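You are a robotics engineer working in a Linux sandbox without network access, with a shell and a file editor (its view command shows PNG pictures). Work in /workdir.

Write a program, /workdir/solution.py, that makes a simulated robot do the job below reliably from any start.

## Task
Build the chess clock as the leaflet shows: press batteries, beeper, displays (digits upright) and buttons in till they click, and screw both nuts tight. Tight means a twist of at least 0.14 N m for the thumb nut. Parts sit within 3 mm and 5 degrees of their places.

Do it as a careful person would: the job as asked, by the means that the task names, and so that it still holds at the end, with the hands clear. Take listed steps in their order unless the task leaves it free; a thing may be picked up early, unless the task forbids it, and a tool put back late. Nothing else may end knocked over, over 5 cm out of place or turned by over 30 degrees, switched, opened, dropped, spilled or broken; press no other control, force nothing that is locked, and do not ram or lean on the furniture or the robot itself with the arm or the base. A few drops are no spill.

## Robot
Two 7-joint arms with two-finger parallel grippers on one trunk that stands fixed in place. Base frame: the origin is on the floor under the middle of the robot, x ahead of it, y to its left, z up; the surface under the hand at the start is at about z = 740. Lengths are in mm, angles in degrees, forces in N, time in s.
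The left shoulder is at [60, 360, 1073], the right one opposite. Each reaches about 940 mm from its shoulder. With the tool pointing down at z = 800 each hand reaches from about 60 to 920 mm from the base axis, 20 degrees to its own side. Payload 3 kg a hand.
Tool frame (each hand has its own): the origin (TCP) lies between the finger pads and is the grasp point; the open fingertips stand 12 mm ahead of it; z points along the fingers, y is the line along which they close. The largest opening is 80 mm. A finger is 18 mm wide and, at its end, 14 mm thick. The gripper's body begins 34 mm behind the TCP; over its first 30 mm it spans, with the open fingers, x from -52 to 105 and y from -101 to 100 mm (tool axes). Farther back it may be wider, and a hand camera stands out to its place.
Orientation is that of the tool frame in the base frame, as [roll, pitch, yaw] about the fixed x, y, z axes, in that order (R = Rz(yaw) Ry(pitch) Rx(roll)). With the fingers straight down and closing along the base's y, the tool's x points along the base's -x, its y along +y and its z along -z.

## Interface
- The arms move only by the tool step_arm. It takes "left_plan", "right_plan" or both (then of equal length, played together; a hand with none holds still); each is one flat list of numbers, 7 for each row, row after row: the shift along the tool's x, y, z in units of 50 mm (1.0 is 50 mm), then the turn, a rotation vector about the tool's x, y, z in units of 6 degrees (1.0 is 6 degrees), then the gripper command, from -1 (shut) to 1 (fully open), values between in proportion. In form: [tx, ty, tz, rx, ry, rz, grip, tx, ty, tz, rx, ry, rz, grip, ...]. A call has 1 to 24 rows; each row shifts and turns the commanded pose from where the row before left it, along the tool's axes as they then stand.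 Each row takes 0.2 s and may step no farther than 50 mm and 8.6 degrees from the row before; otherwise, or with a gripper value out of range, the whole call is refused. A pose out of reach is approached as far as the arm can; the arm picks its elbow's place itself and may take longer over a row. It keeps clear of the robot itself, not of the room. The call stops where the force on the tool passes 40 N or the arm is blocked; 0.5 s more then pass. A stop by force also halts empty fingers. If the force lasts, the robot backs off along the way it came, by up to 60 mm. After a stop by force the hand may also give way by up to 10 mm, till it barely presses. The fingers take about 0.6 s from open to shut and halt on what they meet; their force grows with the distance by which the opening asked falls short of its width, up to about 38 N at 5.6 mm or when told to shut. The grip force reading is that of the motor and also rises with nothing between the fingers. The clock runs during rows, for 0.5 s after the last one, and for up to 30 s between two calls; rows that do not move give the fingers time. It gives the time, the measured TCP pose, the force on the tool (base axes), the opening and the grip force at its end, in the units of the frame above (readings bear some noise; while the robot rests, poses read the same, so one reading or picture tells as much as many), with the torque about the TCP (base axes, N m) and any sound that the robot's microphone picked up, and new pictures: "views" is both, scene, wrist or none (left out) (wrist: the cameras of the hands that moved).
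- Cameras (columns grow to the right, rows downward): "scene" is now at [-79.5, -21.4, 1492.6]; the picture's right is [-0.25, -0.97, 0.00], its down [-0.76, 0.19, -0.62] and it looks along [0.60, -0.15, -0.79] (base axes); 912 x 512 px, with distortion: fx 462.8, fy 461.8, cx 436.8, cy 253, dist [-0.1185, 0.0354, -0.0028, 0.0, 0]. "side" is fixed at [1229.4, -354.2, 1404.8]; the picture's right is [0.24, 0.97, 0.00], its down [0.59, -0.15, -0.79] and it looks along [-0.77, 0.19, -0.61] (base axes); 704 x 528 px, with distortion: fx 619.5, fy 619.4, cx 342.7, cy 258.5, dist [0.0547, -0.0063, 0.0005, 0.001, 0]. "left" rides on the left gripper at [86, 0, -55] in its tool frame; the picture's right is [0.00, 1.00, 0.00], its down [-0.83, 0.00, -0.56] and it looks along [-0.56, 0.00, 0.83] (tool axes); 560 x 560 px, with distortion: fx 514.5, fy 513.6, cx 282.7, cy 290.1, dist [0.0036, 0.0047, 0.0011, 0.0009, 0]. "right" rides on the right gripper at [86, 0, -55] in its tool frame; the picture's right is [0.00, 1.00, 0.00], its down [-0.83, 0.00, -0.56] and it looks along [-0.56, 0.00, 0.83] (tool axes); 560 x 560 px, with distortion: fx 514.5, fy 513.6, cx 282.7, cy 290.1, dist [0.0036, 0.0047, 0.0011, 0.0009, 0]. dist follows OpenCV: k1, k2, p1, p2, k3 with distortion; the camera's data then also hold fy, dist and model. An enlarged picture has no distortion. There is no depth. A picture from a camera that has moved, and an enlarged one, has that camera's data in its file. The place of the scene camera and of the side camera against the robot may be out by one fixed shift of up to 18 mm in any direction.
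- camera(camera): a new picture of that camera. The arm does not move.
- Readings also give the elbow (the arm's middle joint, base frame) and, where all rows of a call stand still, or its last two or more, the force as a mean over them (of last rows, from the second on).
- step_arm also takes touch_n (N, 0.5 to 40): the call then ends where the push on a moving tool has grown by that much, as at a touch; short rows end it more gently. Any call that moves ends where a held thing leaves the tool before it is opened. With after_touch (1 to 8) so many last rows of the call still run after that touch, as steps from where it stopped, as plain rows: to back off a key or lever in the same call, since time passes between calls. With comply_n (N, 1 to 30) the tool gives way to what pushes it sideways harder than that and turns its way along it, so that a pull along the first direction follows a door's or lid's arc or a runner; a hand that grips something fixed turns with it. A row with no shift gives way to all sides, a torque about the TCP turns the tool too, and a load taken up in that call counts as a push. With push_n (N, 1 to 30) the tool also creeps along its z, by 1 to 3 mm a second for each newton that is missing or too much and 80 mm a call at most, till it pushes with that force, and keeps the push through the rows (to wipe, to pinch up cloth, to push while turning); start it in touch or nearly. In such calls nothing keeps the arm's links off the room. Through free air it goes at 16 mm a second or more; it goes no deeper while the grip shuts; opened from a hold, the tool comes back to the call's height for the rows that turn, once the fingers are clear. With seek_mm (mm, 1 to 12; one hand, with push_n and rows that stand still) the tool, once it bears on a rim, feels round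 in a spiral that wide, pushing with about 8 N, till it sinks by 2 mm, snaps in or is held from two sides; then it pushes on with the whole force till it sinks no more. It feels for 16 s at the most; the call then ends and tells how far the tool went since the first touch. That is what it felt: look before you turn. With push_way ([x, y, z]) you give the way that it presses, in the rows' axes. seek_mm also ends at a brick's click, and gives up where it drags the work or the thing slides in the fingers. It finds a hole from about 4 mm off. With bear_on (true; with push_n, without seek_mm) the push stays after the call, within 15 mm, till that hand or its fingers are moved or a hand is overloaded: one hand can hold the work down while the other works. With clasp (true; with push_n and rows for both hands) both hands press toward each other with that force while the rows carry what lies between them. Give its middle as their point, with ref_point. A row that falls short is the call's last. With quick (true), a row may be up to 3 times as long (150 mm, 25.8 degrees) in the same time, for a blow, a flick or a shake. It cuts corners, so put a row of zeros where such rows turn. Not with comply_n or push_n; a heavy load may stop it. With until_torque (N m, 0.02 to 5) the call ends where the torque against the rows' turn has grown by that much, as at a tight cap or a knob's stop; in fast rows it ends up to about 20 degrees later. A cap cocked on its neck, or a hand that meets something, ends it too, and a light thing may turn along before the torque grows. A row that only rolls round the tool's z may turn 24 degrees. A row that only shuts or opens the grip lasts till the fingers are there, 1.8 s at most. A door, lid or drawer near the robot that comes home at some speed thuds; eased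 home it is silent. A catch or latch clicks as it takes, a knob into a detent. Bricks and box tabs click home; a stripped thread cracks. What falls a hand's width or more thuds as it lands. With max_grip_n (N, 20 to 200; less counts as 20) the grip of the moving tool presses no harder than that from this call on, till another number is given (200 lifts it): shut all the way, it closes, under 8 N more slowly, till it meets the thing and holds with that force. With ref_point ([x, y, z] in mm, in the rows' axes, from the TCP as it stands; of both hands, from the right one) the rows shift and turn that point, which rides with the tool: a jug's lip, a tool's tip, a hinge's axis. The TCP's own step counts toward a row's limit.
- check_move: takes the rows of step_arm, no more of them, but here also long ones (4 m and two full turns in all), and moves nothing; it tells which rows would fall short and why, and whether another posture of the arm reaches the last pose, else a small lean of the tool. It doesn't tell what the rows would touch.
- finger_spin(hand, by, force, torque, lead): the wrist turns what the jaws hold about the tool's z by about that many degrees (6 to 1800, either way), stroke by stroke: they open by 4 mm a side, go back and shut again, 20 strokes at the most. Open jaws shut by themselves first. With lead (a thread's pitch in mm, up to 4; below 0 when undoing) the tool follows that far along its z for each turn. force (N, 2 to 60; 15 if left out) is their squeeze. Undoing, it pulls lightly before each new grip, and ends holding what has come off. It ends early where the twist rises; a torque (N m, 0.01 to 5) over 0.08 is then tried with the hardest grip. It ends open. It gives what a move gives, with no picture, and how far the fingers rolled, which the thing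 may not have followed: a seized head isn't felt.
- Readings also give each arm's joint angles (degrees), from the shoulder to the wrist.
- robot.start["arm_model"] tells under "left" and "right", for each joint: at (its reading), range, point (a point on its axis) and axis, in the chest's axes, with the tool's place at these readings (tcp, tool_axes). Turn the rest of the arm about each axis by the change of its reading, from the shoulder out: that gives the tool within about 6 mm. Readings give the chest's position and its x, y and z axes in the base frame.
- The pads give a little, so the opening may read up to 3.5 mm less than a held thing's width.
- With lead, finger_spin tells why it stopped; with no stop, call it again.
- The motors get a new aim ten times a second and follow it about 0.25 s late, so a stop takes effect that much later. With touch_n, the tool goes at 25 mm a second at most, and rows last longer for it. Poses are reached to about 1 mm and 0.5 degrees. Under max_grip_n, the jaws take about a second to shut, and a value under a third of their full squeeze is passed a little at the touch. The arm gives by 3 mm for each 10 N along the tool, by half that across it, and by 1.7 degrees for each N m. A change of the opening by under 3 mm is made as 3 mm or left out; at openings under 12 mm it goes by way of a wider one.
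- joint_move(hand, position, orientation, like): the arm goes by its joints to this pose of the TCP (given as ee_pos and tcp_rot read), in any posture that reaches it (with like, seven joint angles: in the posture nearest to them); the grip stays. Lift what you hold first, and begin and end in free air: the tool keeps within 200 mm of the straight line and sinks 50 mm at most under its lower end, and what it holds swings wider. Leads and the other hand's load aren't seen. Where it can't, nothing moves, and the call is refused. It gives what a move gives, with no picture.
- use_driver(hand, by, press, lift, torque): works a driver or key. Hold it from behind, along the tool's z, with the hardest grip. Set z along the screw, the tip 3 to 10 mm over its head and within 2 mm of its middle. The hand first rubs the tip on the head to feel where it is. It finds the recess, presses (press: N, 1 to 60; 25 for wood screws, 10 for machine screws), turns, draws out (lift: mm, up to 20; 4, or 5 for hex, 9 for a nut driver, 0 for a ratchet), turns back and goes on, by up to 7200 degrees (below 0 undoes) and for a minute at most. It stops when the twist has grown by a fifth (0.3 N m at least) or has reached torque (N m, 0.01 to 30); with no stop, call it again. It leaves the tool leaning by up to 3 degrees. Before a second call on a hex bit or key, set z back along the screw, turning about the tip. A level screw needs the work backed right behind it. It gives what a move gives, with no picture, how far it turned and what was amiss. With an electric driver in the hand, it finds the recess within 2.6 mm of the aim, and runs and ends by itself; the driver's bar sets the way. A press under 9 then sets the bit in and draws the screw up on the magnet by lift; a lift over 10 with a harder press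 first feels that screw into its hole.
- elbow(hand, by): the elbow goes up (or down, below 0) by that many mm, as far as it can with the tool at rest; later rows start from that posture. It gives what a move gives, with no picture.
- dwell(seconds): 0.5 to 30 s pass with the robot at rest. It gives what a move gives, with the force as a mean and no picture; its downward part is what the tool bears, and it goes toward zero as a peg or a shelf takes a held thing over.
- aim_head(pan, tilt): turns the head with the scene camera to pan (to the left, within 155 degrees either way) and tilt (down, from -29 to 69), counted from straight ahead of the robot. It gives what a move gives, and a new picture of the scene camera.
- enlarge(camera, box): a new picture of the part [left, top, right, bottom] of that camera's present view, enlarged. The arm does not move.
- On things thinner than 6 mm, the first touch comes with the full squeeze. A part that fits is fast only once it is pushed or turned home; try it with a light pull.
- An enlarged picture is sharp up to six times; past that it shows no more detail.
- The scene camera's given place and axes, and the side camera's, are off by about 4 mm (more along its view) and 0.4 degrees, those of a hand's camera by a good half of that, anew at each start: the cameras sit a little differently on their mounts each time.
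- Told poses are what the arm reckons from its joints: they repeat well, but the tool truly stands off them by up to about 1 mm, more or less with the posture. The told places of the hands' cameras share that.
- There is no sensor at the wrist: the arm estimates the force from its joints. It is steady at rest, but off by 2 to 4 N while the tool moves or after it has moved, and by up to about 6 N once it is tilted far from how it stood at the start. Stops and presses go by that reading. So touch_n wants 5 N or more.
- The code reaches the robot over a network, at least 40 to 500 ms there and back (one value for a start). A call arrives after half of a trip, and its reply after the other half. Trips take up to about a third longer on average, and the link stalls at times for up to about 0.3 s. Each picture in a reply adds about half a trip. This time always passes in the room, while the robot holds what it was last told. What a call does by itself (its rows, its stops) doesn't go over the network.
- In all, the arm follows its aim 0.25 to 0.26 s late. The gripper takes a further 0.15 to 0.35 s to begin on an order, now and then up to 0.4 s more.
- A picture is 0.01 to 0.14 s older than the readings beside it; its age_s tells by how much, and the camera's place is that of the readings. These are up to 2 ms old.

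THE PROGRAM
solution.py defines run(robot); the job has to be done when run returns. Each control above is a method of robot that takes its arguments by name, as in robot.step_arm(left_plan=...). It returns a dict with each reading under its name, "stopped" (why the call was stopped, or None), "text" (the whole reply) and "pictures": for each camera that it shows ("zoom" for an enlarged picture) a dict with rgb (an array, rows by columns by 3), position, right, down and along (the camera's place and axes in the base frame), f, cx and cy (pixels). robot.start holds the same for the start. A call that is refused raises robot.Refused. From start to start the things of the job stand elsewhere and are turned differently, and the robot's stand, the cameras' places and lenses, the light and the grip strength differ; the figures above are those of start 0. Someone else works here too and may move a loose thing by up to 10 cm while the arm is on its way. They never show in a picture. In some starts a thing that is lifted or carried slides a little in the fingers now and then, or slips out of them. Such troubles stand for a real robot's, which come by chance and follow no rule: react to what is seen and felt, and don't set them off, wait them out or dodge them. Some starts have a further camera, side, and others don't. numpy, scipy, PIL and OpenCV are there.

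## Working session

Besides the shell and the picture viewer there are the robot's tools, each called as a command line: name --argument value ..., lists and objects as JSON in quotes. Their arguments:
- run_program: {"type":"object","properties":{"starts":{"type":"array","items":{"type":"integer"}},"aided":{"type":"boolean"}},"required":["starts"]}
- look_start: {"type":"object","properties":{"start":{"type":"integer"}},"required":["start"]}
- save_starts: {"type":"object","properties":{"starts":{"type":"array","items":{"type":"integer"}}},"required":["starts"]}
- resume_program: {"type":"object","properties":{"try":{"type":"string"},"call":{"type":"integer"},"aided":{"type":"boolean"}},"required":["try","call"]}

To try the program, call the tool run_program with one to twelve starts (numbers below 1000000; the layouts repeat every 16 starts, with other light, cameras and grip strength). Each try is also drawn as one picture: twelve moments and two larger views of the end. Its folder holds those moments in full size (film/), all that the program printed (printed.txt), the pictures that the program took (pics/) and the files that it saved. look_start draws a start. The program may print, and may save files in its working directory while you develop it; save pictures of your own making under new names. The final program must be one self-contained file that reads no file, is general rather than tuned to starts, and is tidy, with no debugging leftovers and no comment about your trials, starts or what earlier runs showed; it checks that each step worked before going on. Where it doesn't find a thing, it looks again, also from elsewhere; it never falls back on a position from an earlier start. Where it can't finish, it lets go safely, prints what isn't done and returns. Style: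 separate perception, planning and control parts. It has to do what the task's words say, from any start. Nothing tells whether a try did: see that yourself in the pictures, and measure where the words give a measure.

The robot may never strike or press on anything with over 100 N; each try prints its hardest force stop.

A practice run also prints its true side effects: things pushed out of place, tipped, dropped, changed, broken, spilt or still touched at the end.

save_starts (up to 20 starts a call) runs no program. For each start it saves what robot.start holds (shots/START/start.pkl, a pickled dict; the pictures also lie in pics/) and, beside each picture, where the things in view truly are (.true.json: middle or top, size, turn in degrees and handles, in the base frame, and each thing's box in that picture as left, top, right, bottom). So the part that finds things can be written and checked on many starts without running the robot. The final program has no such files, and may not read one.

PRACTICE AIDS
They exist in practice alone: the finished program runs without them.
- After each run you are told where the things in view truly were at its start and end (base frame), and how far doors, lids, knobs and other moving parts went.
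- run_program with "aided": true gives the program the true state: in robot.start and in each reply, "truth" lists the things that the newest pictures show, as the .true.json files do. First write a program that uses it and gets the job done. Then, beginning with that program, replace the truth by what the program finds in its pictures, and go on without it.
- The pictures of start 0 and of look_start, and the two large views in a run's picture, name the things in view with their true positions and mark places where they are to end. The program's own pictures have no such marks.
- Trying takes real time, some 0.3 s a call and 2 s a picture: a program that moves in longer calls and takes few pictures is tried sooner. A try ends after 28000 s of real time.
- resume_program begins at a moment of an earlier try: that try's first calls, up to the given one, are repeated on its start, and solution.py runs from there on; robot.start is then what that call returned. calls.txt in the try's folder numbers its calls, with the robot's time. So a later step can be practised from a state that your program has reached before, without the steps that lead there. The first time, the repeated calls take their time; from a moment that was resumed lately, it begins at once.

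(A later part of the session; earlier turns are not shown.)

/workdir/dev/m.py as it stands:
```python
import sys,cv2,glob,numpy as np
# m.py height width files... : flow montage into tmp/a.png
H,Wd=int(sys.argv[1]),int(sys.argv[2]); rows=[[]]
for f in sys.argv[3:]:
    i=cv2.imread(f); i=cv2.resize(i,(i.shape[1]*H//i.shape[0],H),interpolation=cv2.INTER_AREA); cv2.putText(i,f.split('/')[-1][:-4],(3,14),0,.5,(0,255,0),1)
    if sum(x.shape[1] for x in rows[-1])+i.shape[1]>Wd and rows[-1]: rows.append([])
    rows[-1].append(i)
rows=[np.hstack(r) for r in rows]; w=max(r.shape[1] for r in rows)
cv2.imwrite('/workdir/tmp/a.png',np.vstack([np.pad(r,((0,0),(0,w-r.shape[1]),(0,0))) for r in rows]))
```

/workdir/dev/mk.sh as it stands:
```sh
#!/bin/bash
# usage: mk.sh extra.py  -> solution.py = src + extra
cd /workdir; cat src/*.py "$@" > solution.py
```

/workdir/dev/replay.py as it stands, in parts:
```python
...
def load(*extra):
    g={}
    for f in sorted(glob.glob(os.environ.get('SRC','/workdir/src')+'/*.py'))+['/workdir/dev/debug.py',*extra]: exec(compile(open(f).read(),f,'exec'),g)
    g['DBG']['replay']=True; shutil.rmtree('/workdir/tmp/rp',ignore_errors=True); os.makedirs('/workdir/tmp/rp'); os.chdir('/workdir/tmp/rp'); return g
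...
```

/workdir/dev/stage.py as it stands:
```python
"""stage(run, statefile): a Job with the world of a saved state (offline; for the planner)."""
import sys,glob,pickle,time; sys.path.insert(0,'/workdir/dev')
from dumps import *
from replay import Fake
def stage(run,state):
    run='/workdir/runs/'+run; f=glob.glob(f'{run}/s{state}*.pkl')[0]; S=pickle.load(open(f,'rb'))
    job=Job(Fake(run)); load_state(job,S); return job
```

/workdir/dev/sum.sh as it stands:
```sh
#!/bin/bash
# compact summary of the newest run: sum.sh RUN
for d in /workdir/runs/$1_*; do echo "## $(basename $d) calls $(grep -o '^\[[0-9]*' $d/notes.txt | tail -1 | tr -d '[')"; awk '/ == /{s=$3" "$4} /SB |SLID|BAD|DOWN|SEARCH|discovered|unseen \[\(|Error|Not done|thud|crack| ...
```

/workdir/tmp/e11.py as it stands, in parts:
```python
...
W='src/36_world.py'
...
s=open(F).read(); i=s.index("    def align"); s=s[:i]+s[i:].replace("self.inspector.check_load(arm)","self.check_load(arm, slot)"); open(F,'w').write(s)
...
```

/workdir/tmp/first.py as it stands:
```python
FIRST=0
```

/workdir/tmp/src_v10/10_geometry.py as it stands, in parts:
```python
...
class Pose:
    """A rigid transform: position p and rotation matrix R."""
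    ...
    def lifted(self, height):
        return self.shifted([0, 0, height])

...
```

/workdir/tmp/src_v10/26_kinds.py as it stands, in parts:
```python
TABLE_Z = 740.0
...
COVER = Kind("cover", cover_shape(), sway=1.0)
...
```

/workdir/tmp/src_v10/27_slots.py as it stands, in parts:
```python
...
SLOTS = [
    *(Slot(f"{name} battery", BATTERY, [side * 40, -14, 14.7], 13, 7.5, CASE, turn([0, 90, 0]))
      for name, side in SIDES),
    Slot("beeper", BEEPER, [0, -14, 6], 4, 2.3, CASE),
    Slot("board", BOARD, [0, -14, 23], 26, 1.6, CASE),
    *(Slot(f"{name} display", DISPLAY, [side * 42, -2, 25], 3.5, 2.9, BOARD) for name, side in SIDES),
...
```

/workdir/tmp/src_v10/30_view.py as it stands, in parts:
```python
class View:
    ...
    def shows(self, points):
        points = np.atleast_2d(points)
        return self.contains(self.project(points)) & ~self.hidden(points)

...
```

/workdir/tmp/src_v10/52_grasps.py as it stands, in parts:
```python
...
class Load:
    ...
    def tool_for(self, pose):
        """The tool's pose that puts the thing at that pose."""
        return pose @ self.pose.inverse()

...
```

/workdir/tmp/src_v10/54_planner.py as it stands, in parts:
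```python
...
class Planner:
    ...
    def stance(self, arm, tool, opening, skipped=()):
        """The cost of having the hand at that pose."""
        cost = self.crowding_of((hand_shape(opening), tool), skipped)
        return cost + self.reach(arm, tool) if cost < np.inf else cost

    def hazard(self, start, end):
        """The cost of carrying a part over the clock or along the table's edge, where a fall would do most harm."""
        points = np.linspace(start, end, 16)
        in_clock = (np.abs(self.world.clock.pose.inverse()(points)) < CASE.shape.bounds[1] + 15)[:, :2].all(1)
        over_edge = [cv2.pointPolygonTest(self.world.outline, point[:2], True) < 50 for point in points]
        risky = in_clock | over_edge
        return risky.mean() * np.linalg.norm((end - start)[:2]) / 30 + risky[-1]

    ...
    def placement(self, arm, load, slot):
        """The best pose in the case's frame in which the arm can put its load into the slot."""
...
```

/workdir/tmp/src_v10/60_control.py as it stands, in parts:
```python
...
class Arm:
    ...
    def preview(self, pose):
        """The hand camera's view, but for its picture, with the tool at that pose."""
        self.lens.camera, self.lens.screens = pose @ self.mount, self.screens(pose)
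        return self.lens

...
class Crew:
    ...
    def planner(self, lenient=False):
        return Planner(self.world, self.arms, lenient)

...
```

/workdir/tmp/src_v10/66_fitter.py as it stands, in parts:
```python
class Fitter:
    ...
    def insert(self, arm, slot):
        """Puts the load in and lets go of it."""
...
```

View /workdir/tmp/a.png

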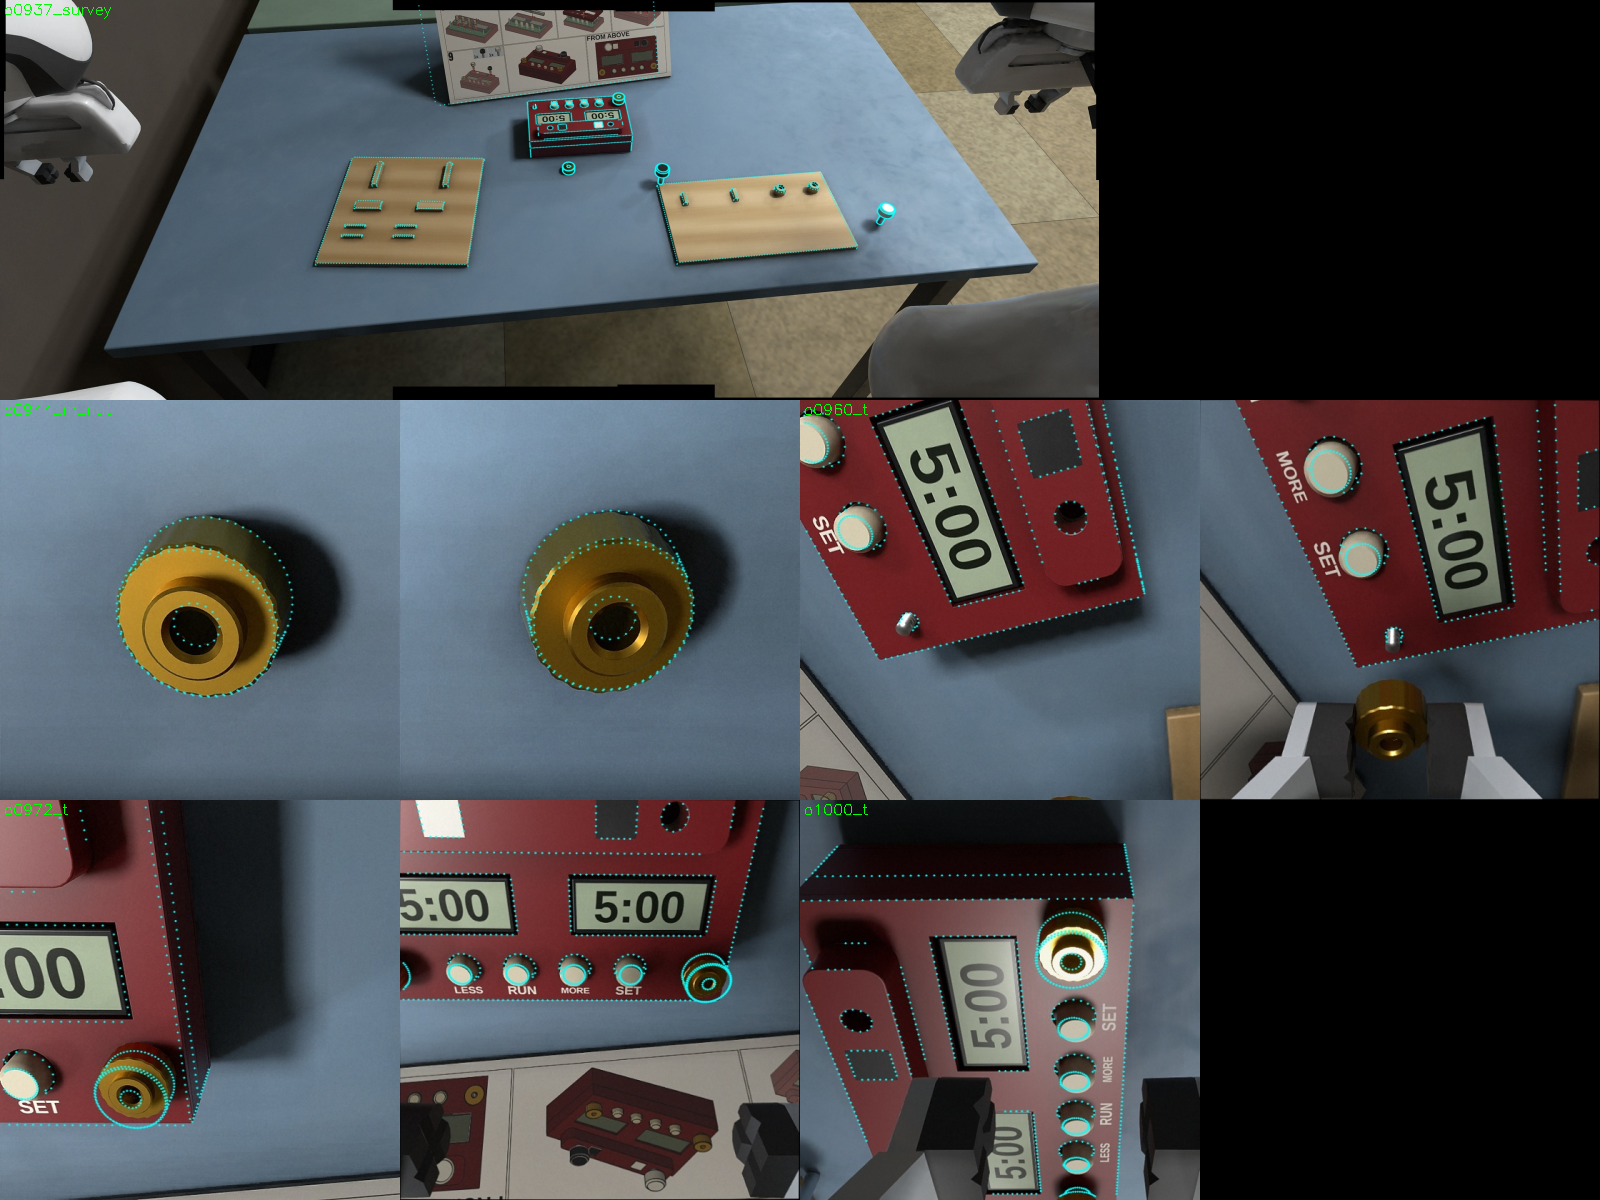

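```bash
cd /workdir; R=runs/052_start2008/pics; ls $R | grep png | awk -F_ '$1>=700 && $1<=830' | tr '\n' ' '; F=$(ls $R | grep png | awk -F_ '($1>=715 && $1<=730)||($1>=815&&$1<=830)' | sed "s#^#$R/#"); python dev/m.py 400 1600 $F
```

```text
701_zoom.png 702_zoom.png 704_zoom.png 705_left.png 718_zoom.png 720_zoom.png 722_zoom.png 725_zoom.png 735_right.png 736_zoom.png 738_right.png 739_right.png 749_right.png 751_right.png 754_zoom.png 756_zoom.png 758_zoom.png 761_zoom.png 770_right.png 771_zoom.png 776_right.png 777_zoom.png 782_right.png 789_scene.png 790_zoom.png 791_zoom.png 792_zoom.png 793_zoom.png 794_zoom.png 795_zoom.png 798_right.png 800_zoom.png 802_zoom.png 805_right.png 815_scene.png 816_zoom.png 817_zoom.png 818_zoom.png 819_zoom.png 820_zoom.png 821_zoom.png 824_right.png 826_zoom.png 828_zoom.png 
```

View /workdir/tmp/a.png

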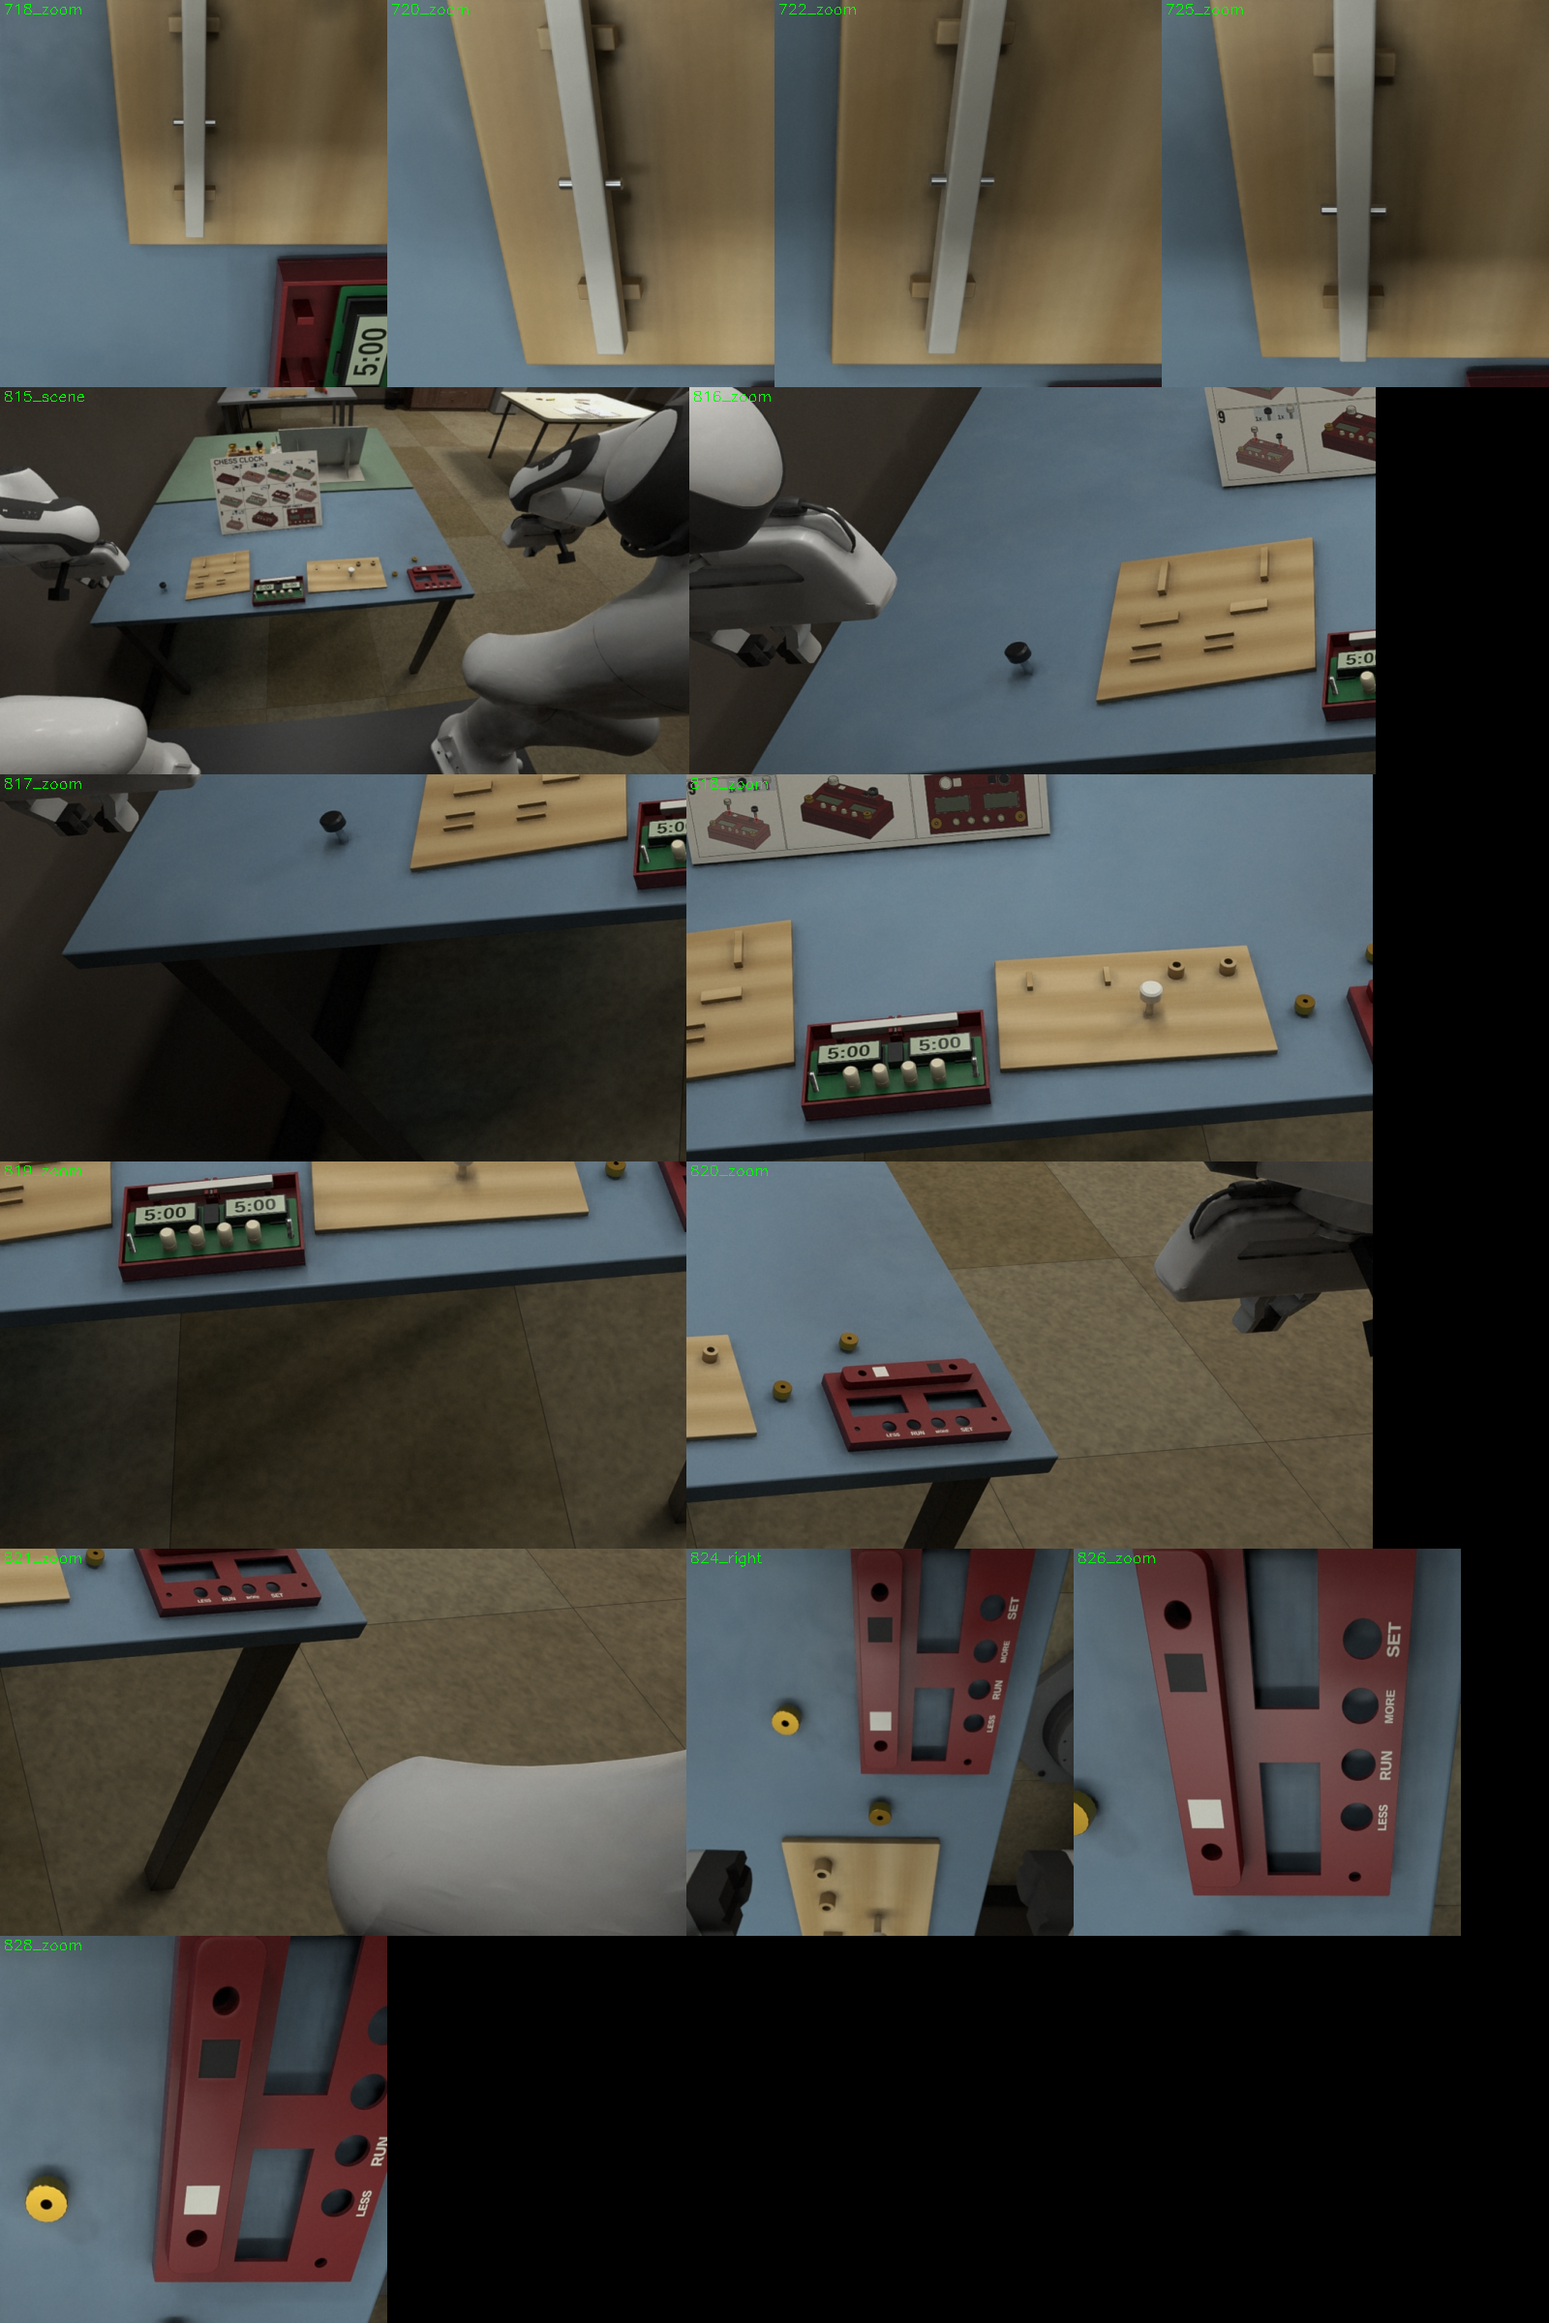

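```bash
cd /workdir; R=runs/052_start2008/pics; F=$(ls $R | grep png | awk -F_ '($1>=770 && $1<=777)||($1>=865&&$1<=878)' | sed "s#^#$R/#"); python dev/m.py 380 1600 $F; cat $R/771_zoom.json
```

```text
{"position": [676.0, -4.7, 922.4], "right": [-0.9999, -0.0171, -0.0031], "down": [-0.014, 0.6905, 0.7232], "along": [-0.0103, 0.7231, -0.6907], "f": 722.6, "cx": 170.6, "cy": 408.2, "age_s": 0.022}
```

View /workdir/tmp/a.png

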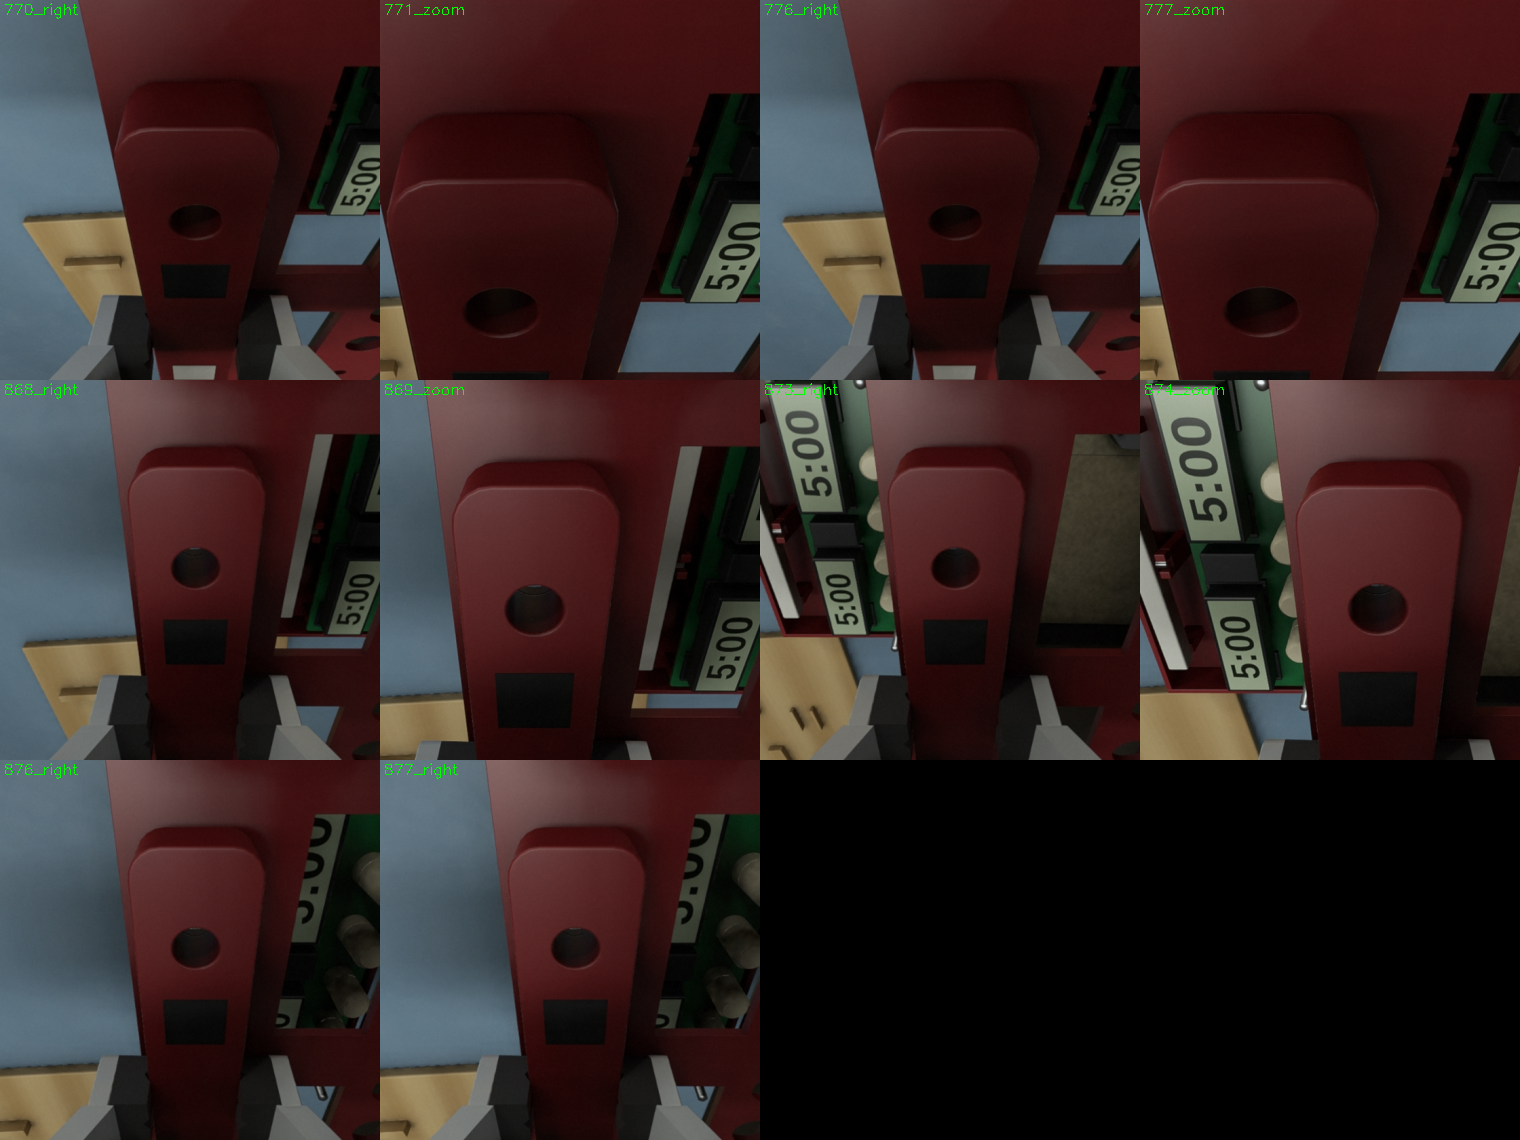

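```bash
cd /workdir; cat > tmp/lo.py <<'E'
import sys; sys.path.insert(0,'/workdir/dev')
from stage import *
for f in sorted(glob.glob('/workdir/runs/05[01]_*/s*_above_cover.pkl')):
    run=f.split('/')[-2]; job=stage(run,f.split('/')[-1][1:5]+'_above'); W=job.world; arm=next(a for a in job.crew.arms if a.load)
    arm.link.readings[arm.name+'_grip_width']=23.0
    P=job.crew.planner(); slot=next(s for s in SLOTS if s.kind is COVER); place=P.placement(arm,arm.load,slot).pose; clock=W.clock
    tool=arm.load.tool_for(clock.pose@place); point=clock.pose(place.p)
    arm.aim=Pose([760,-300,TABLE_Z+60],arm.aim.R)
    points = clock.pose(clock.kind.shape.points[::3]); weights = np.exp(-np.linalg.norm(points - point, axis=1) / 80); O=[]
    for back, x, y in itertools.product((90, 130), (0, -45, -90), (0, -60, 60, -100, 100)):
        pose = (tool @ Pose([x, y, 0])).lifted(back); seen = weights @ arm.preview(pose).shows(points) / weights.sum()
        O.append((round(np.linalg.norm(pose.p - tool.p) / 60 - 10 * seen + P.hazard(arm.aim.p, pose.p),1),back,x,y,round(seen,2),round(P.hazard(arm.aim.p, pose.p),1),P.stance(arm,pose,40)<25))
    O=[o for o in O if o[-1]]; print(run,[tuple(map(float,o[:-1])) for o in sorted(O)[:2]],'best seen',tuple(map(float,max(O,key=lambda o:o[4])[:-1])))
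E
python tmp/lo.py; echo "LAST='put the right display in'" > tmp/last.py; dev/mk.sh dev/debug.py tmp/first.py tmp/last.py
```

```text
050_start129 [(0.2, 90.0, 0.0, 100.0, 0.63, 4.2), (1.6, 90.0, -45.0, 100.0, 0.47, 4.0)] best seen (0.2, 90.0, 0.0, 100.0, 0.63, 4.2)
050_start130 [(1.2, 90.0, 0.0, 100.0, 0.64, 5.3), (1.8, 90.0, 0.0, -60.0, 0.0, 0.0)] best seen (1.2, 90.0, 0.0, 100.0, 0.64, 5.3)
050_start132 [(-0.9, 90.0, 0.0, 100.0, 0.67, 3.6), (0.5, 130.0, 0.0, 100.0, 0.58, 3.6)] best seen (-0.9, 90.0, 0.0, 100.0, 0.67, 3.6)
050_start135 [(-6.3, 90.0, -45.0, 100.0, 0.84, 0.0), (-5.7, 130.0, -45.0, 100.0, 0.83, 0.0)] best seen (-6.3, 90.0, -45.0, 100.0, 0.84, 0.0)
050_start136 [(1.1, 90.0, 0.0, 100.0, 0.6, 4.8), (1.8, 90.0, 0.0, -60.0, 0.0, 0.0)] best seen (1.1, 90.0, 0.0, 100.0, 0.6, 4.8)
050_start137 [(-3.8, 90.0, 0.0, -100.0, 0.6, 0.0), (-2.2, 90.0, -45.0, -100.0, 0.46, 0.0)] best seen (-3.8, 90.0, 0.0, -100.0, 0.6, 0.0)
051_start128 [(-3.7, 90.0, 0.0, -100.0, 0.59, 0.0), (-2.0, 90.0, -45.0, -100.0, 0.44, 0.0)] best seen (-3.7, 90.0, 0.0, -100.0, 0.59, 0.0)
051_start134 [(1.4, 90.0, 0.0, 100.0, 0.58, 4.9), (1.8, 90.0, 0.0, -60.0, 0.0, 0.0)] best seen (1.4, 90.0, 0.0, 100.0, 0.58, 4.9)
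051_start138 [(0.4, 90.0, 0.0, 100.0, 0.51, 3.3), (1.8, 90.0, 0.0, -60.0, 0.0, 0.0)] best seen (0.4, 90.0, 0.0, 100.0, 0.51, 3.3)
051_start140 [(-4.1, 90.0, 0.0, 100.0, 0.64, 0.0), (-2.5, 90.0, -45.0, 100.0, 0.48, 0.0)] best seen (-4.1, 90.0, 0.0, 100.0, 0.64, 0.0)
051_start144 [(-4.6, 90.0, 0.0, -100.0, 0.69, 0.0), (-3.2, 130.0, 0.0, -100.0, 0.59, 0.0)] best seen (-4.6, 90.0, 0.0, -100.0, 0.69, 0.0)
051_start145 [(-0.4, 130.0, -45.0, 60.0, 0.29, 0.0), (-0.1, 90.0, 0.0, -100.0, 0.64, 4.1)] best seen (0.6, 130.0, -45.0, -100.0, 0.65, 4.3)
051_start147 [(-0.3, 90.0, 0.0, -100.0, 0.64, 3.9), (1.2, 130.0, 0.0, -100.0, 0.54, 3.9)] best seen (-0.3, 90.0, 0.0, -100.0, 0.64, 3.9)
```

run_program --starts '[2000,2003]' --aided true

```text
start 2000: the program ran to its end; ended at 614 s after 336 calls; force stops 0; side effects: none; picture: runs/053_start2000/film.png
truly, at the start (base frame, mm): clock case middle [690.0, -85.0, 764.0], turned 90.0 degrees; circuit board middle [441.0, 133.0, 755.0], turned 103.0 degrees; rocker bar middle [522.0, -280.0, 760.0], turned -90.0 degrees; clock cover middle [676.0, -288.0, 754.0], turned -74.0 degrees; white plunger middle [454.0, -529.0, 758.0], turned -108.0 degrees; black plunger middle [568.0, -211.0, 758.0], turned 171.0 degrees; battery middle [553.0, -32.0, 747.0], turned 137.0 degrees; battery middle [554.0, -147.0, 747.0], turned -3.0 degrees; beeper middle [495.0, -6.0, 747.0], turned 149.0 degrees; clock display middle [470.0, 251.0, 757.0], turned 166.0 degrees; clock display middle [586.0, 266.0, 758.0], turned 41.0 degrees; push button middle [511.0, -112.0, 746.0], turned -17.0 degrees; push button middle [397.0, -384.0, 746.0], turned -87.0 degrees; push button middle [443.0, -345.0, 754.0], turned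 -89.0 degrees; push button middle [613.0, -414.0, 746.0], turned 67.0 degrees; thumb nut middle [419.0, -121.0, 747.0], turned 83.0 degrees
truly, at the end (base frame, mm): clock case middle [690.0, -85.0, 764.0], turned 90.0 degrees; circuit board middle [704.0, -84.0, 770.0], turned 90.0 degrees; rocker bar middle [522.0, -280.0, 760.0], turned -90.0 degrees; clock cover middle [676.0, -288.0, 754.0], turned -74.0 degrees; white plunger middle [454.0, -529.0, 758.0], turned -108.0 degrees; black plunger middle [568.0, -211.0, 758.0], turned 171.0 degrees; battery middle [705.0, -125.0, 755.0], turned 90.0 degrees; battery middle [705.0, -45.0, 755.0], turned 90.0 degrees; beeper middle [704.0, -85.0, 753.0], turned 148.0 degrees; clock display middle [692.0, -126.0, 773.0], turned 90.0 degrees; clock display middle [692.0, -42.0, 773.0], turned 90.0 degrees; push button middle [511.0, -112.0, 746.0], turned -17.0 degrees; push button middle [397.0, -384.0, 746.0], turned -87.0 degrees; push button middle [443.0, -345.0, 754.0], turned -89.0 degrees; push button middle [613.0, -414.0, 746.0], turned 67.0 degrees; thumb nut middle [419.0, -121.0, 747.0], turned 83.0 degrees
The chess clock is built.

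start 2003: the program ran to its end; ended at 636 s after 340 calls; force stops 0; side effects: none; picture: runs/053_start2003/film.png
truly, at the start (base frame, mm): clock case middle [746.0, -32.0, 764.0], turned -89.0 degrees; circuit board middle [648.0, 426.0, 756.0], turned -82.0 degrees; rocker bar middle [622.0, -180.0, 760.0], turned -90.0 degrees; clock cover middle [752.0, -234.0, 754.0], turned 108.0 degrees; white plunger middle [476.0, -236.0, 758.0], turned 15.0 degrees; black plunger middle [648.0, -370.0, 766.0], turned -95.0 degrees; battery middle [563.0, 125.0, 747.0], turned -77.0 degrees; battery middle [667.0, 108.0, 747.0], turned -19.0 degrees; beeper middle [506.0, -59.0, 747.0], turned -112.0 degrees; clock display middle [509.0, 386.0, 755.0], turned -18.0 degrees; clock display middle [729.0, 222.0, 752.0], turned 147.0 degrees; push button middle [728.0, 112.0, 746.0], turned 170.0 degrees; push button middle [588.0, 20.0, 746.0], turned -117.0 degrees; push button middle [484.0, 74.0, 746.0], turned 125.0 degrees; push button middle [835.0, -86.0, 746.0], turned -35.0 degrees; thumb nut middle [586.0, -22.0, 747.0], turned 154.0 degrees
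truly, at the end (base frame, mm): clock case middle [631.0, -20.0, 764.0], turned -179.0 degrees; circuit board middle [631.0, -7.0, 770.0], turned -179.0 degrees; rocker bar middle [622.0, -180.0, 760.0], turned -90.0 degrees; clock cover middle [752.0, -234.0, 754.0], turned 108.0 degrees; white plunger middle [476.0, -236.0, 758.0], turned 15.0 degrees; black plunger middle [648.0, -370.0, 766.0], turned -95.0 degrees; battery middle [671.0, -6.0, 755.0], turned 1.0 degrees; battery middle [591.0, -7.0, 755.0], turned 1.0 degrees; beeper middle [631.0, -6.0, 753.0], turned -156.0 degrees; clock display middle [673.0, -18.0, 773.0], turned -179.0 degrees; clock display middle [590.0, -19.0, 773.0], turned -179.0 degrees; push button middle [728.0, 112.0, 746.0], turned 170.0 degrees; push button middle [775.0, 149.0, 747.0], turned 150.0 degrees; push button middle [484.0, 74.0, 746.0], turned 125.0 degrees; push button middle [835.0, -86.0, 746.0], turned -35.0 degrees; thumb nut middle [501.0, 141.0, 747.0], turned 155.0 degrees
The chess clock is built.
```

```bash
cd /workdir && ls runs | tail -5 && dev/sum.sh 053 && wc -l src/*
```

```text
052_start2009
052_start2010
052_start2011
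053_start2000
053_start2003
## 053_start2000 calls 332
  left display: [215]  SB joint_move was refused: it found no way there; nothing moved
  left display: [219]  SB joint_move was refused: it found no way there; nothing moved
  left display: [224]  SB joint_move was refused: it found no way there; nothing moved
  left display: [229]  SB joint_move was refused: it found no way there; nothing moved
  left display: [234]  SB the left arm fell short of its aim
  left display: [238]  SB joint_move was refused: it found no way there; nothing moved
  left display: [243]  SB the left arm fell short of its aim
  left display: [247]  SB joint_move was refused: it found no way there; nothing moved
  left display: [250]    ! step_arm thud stopped in row 24 (left hand): the held thing left the tool; the commanded pose is now the measured one
  left display: [250]  SB the left arm was stopped: stopped in row 24 (left hand): the held thing left the tool; the commanded pose is now the measured one
## 053_start2003 calls 336
  : [54]  DOWN nut left at [500. 140. 740.], turned 90.0, tilted 0.0
  : [77]  DOWN button left at [770.  140.  746.5], turned 60.0, tilted 90.0
  : [99]  DOWN case left at [630. -20. 740.], turned -179.0, tilted 0.0
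  left display: [264]  SB there is no room to look at the display
    17 src/00_head.py
   112 src/10_geometry.py
   188 src/20_shape.py
   193 src/25_parts.py
    61 src/26_kinds.py
    35 src/27_slots.py
    92 src/28_palette.py
   252 src/30_view.py
   177 src/32_search.py
    39 src/34_calibrate.py
   310 src/36_world.py
    98 src/50_kin.py
   112 src/52_grasps.py
   369 src/54_planner.py
   228 src/60_control.py
   165 src/62_inspector.py
   136 src/64_handler.py
   123 src/66_fitter.py
   136 src/70_job.py
  2843 total
```

```bash
cd /workdir && cat src/60_control*
```

```text
# ======================================================================================
# Control: the arms and their cameras
# ======================================================================================


class Setback(Exception):
    """A step did not work out; it may be tried again."""


class Link:
    """Calls the robot and keeps its newest readings."""

    def __init__(self, robot):
        self.robot = robot
        self.readings = dict(robot.start)
        self.clicks = 0                     # how many have been heard

    def call(self, name, **arguments):
        try:
            reply = getattr(self.robot, name)(**arguments)
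        except self.robot.Refused as refusal:
            raise Setback(f"{name} was refused: {refusal}") from None
        self.readings.update(reply)
        self.clicks += any(sound in str(reply.get("heard")) for sound in ("snap", "click"))
        return reply


class Arm:
    """One arm with its gripper and its camera."""

    ROW_SHIFT, ROW_TURN, CALL_ROWS = 45.0, 8.0, 24
    CAMERA = Pose([86, 0, -55], turn([0, -34.22, 0]) @ turn([0, 0, 90]))      # in the tool frame, as built

    def __init__(self, link, name):
        self.link, self.name = link, name
        start = link.readings
        chest = Pose(start["chest position"], np.array(start["chest axes"], float).T)
        self.kinematics = Kinematics(start["arm_model"][name], chest)
        self.side = 1.0 if name == "left" else -1.0
        self.drift = np.zeros(3)            # from the told TCP to the one that goes with the camera's told place
        self.aim = self.pose                # the commanded pose, from which rows are counted
        self.opening = min(self.width, 80.0)
        self.lens = View(start["pictures"][name])
        self.correction, self.calibrated, self.palette = Pose(), False, None
        self.load = None

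    def reading(self, what):
        return self.link.readings[f"{self.name}_{what}"]

    @property
    def pose(self):
        rot = Rotation.from_euler("xyz", self.reading("tcp_rot"), degrees=True).as_matrix()
        return Pose(self.reading("ee_pos") + self.drift, rot)

    @property
    def joints(self):
        return np.array(self.reading("joint angles"), float)

    @property
    def width(self):
        return float(self.reading("grip_width"))

    @property
    def force(self):
        return np.array(self.reading("contact_force"), float)

    @property
    def lag(self):
        """How far the tool is from its aim, in mm and degrees together."""
        return float(np.linalg.norm(self.aim.offset_from(self.pose)))

    @property
    def mount(self):
        """The camera's pose in the tool frame."""
        return self.CAMERA @ self.correction

    def command(self, name, aim, **arguments):
        """A call that is to take the tool to the aim; returns why it was stopped, if it was."""
        stopped = self.link.call(name, **arguments)["stopped"] or ""
        self.aim = self.pose if stopped or aim is None else aim
        if "left the tool" in stopped:
            self.load = None
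        return stopped

    def expect(self, stopped, reason=None):
        """Any stop is a setback, but for one with that reason; tells whether there was one."""
        if stopped and not (reason and reason in stopped):
            raise Setback(f"the {self.name} arm was stopped: {stopped}")
        return bool(stopped)

    def play(self, poses, **options):
        """Sends one row for each pose; returns why they were stopped, if they were."""
        for first in range(0, len(poses), self.CALL_ROWS):
            part, plan = poses[first:first + self.CALL_ROWS], []
            for last, pose in zip([self.aim, *part], part):
                step = last.inverse() @ pose
                plan += [float(value) for value in (*step.p / 50, *turn_of(step.R) / 6, self.opening / 40 - 1)]
            stopped = self.command("step_arm", part[-1], **{f"{self.name}_plan": plan}, **options)
            if stopped:
                return stopped
        return ""

    def rows_along(self, poses, shift=ROW_SHIFT):
        """Poses one row apart that lead from the present aim through the given ones."""
        return subdivided([self.aim, *poses], shift, self.ROW_TURN)[1:]

    def move(self, *poses, shift=ROW_SHIFT, leeway=7.0):
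        """Straight moves through free air; the aim is then drawn towards where the tool is."""
        self.expect(self.play(self.rows_along(poses, shift)))
        lag = self.lag
        self.aim = self.aim.towards(self.pose, 0.6 if lag < 7 else 1.0)
        if lag > leeway:
            raise Setback(f"the {self.name} arm fell short of its aim")

    def glide(self, pose, way):
        """Comes to a pose slowly and along a direction, which leaves the least error in the joints."""
        self.move(pose.shifted(-12 * way), shift=15)
        self.move(pose.shifted(-5 * way), shift=1.2)
        self.move(pose, shift=1.0)

    def feel(self, shift, force, pace=2.0):
        """Moves by that shift, or till the push has grown by that force; tells whether it has."""
        start, way = self.aim, unit(shift)
        touched = self.expect(self.play(self.rows_along([start.shifted(shift)], pace), touch_n=force), "row's line")
        if touched:
            self.aim = start.shifted(way * ((self.pose.p - start.p) @ way))
        return touched

    def height_over(self, pose):
        return float(self.pose.p[2] - pose.p[2])

    def swing(self, pose, joints):
        """A move by the joints into the given posture."""
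        angles = Rotation.from_matrix(pose.R).as_euler("xyz", degrees=True)
        self.expect(self.command("joint_move", pose, hand=self.name, position=(pose.p - self.drift).tolist(),
                                 orientation=angles.tolist(), like=joints.tolist()))

    def set_opening(self, opening):
        self.opening = float(np.clip(opening, 0, 80))
        self.play([self.aim])

    def screens(self, pose):
        """What hides things from the hand camera."""
        held = [(self.load.kind.shape, pose @ self.load.pose)] if self.load else []
        return [(fingers_shape(round(self.width)), pose), *held]

    def preview(self, pose):
        """The hand camera's view, but for its picture, with the tool at that pose."""
        self.lens.camera, self.lens.screens = pose @ self.mount, self.screens(pose)
        return self.lens

    def photograph(self, points=None, margin=0.0):
        """A picture of the hand camera, enlarged to the given points and margin (mm) round them."""
        box = None if points is None else zoom_box(self.preview(self.pose), np.atleast_2d(points), margin)
        if box is None:
            picture = self.link.call("camera", camera=self.name)["pictures"][self.name]
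        else:
            picture = self.link.call("enlarge", camera=self.name, box=box)["pictures"]["zoom"]
        view = View(picture, self.correction, self.palette)
        change = (view.told @ self.CAMERA.inverse()).p - self.pose.p
        self.drift, self.aim = self.drift + change, self.aim.shifted(change)
        view.screens, self.palette = self.screens(self.pose), view.palette
        return view


def zoom_box(view, points, margin):
    """A box of the view's own proportions round the points; None if it is nearly the whole view."""
    pixels = view.project(points)
    spare = margin * view.scale(points.mean(0))
    low = np.clip(pixels.min(0) - spare, 0, view.size)
    high = np.clip(pixels.max(0) + spare, 0, view.size)
    share = max(((high - low) / view.size).max(), 1 / 5)
    if share > 0.88:
        return None
    half = view.size * share / 2
    middle = np.clip((low + high) / 2, half, view.size - half)
    return [int(round(v)) for v in (*(middle - half), *(middle + half))]


class Crew:
    """Both arms, moved so that they keep clear of each other and of what is on the table."""

    def __init__(self, link):
        self.link = link
        self.arms = [Arm(link, name) for name in ("left", "right")]
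        self.world = World(self.arms)

    def planner(self, lenient=False):
        return Planner(self.world, self.arms, lenient)

    def travel(self, arm, goal, alone=True, leeway=7.0):
        """Takes the hand up, across and down to a pose; the other arm makes way first.

        A load is carried slowly, and swung into another posture only if the arm is in a strait.
        """
        if alone:
            self.park(self.planner().other(arm))
        joints = arm.kinematics.posture(goal)
        if joints is None:
            raise Setback(f"the {arm.name} arm cannot reach its goal")
        planner = self.planner()
        *way, above, goal = planner.route(arm, goal, joints)
        shift = 20 if arm.load else arm.ROW_SHIFT
        arm.move(*way, shift=shift, leeway=np.inf)
        high = planner.overhead(arm, way[-1]).lifted(50)
        wanted = arm.kinematics.settle(high, joints)
        if wanted is not None and (arm.lag > 5 or np.abs(arm.joints - wanted).max() > (70 if arm.load else 30)):
            arm.aim = arm.pose
            arm.move(planner.overhead(arm, arm.pose).lifted(50), leeway=np.inf)
            arm.swing(high, wanted)
        arm.move(above, goal, shift=shift, leeway=leeway)

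    def bring_over(self, point, opening, height, skew=0.0):
        """Brings a hand, fingers down, to a height over a point in the clock; returns its arm."""
        choice = self.planner().upright_at(point, opening, self.world.clock.pose.yaw + skew)
        if choice is None:
            raise Setback("neither hand can get at the clock")
        choice.arm.opening = opening
        self.travel(choice.arm, choice.pose.lifted(height))
        return choice.arm

    def park(self, *arms):
        for arm in arms:
            rest = Pose([430, arm.side * 550 - 50, TABLE_Z + 260], tool_axes(0))
            if np.linalg.norm(rest.offset_from(arm.pose)) > 10:
                self.travel(arm, rest, alone=False, leeway=50)
```

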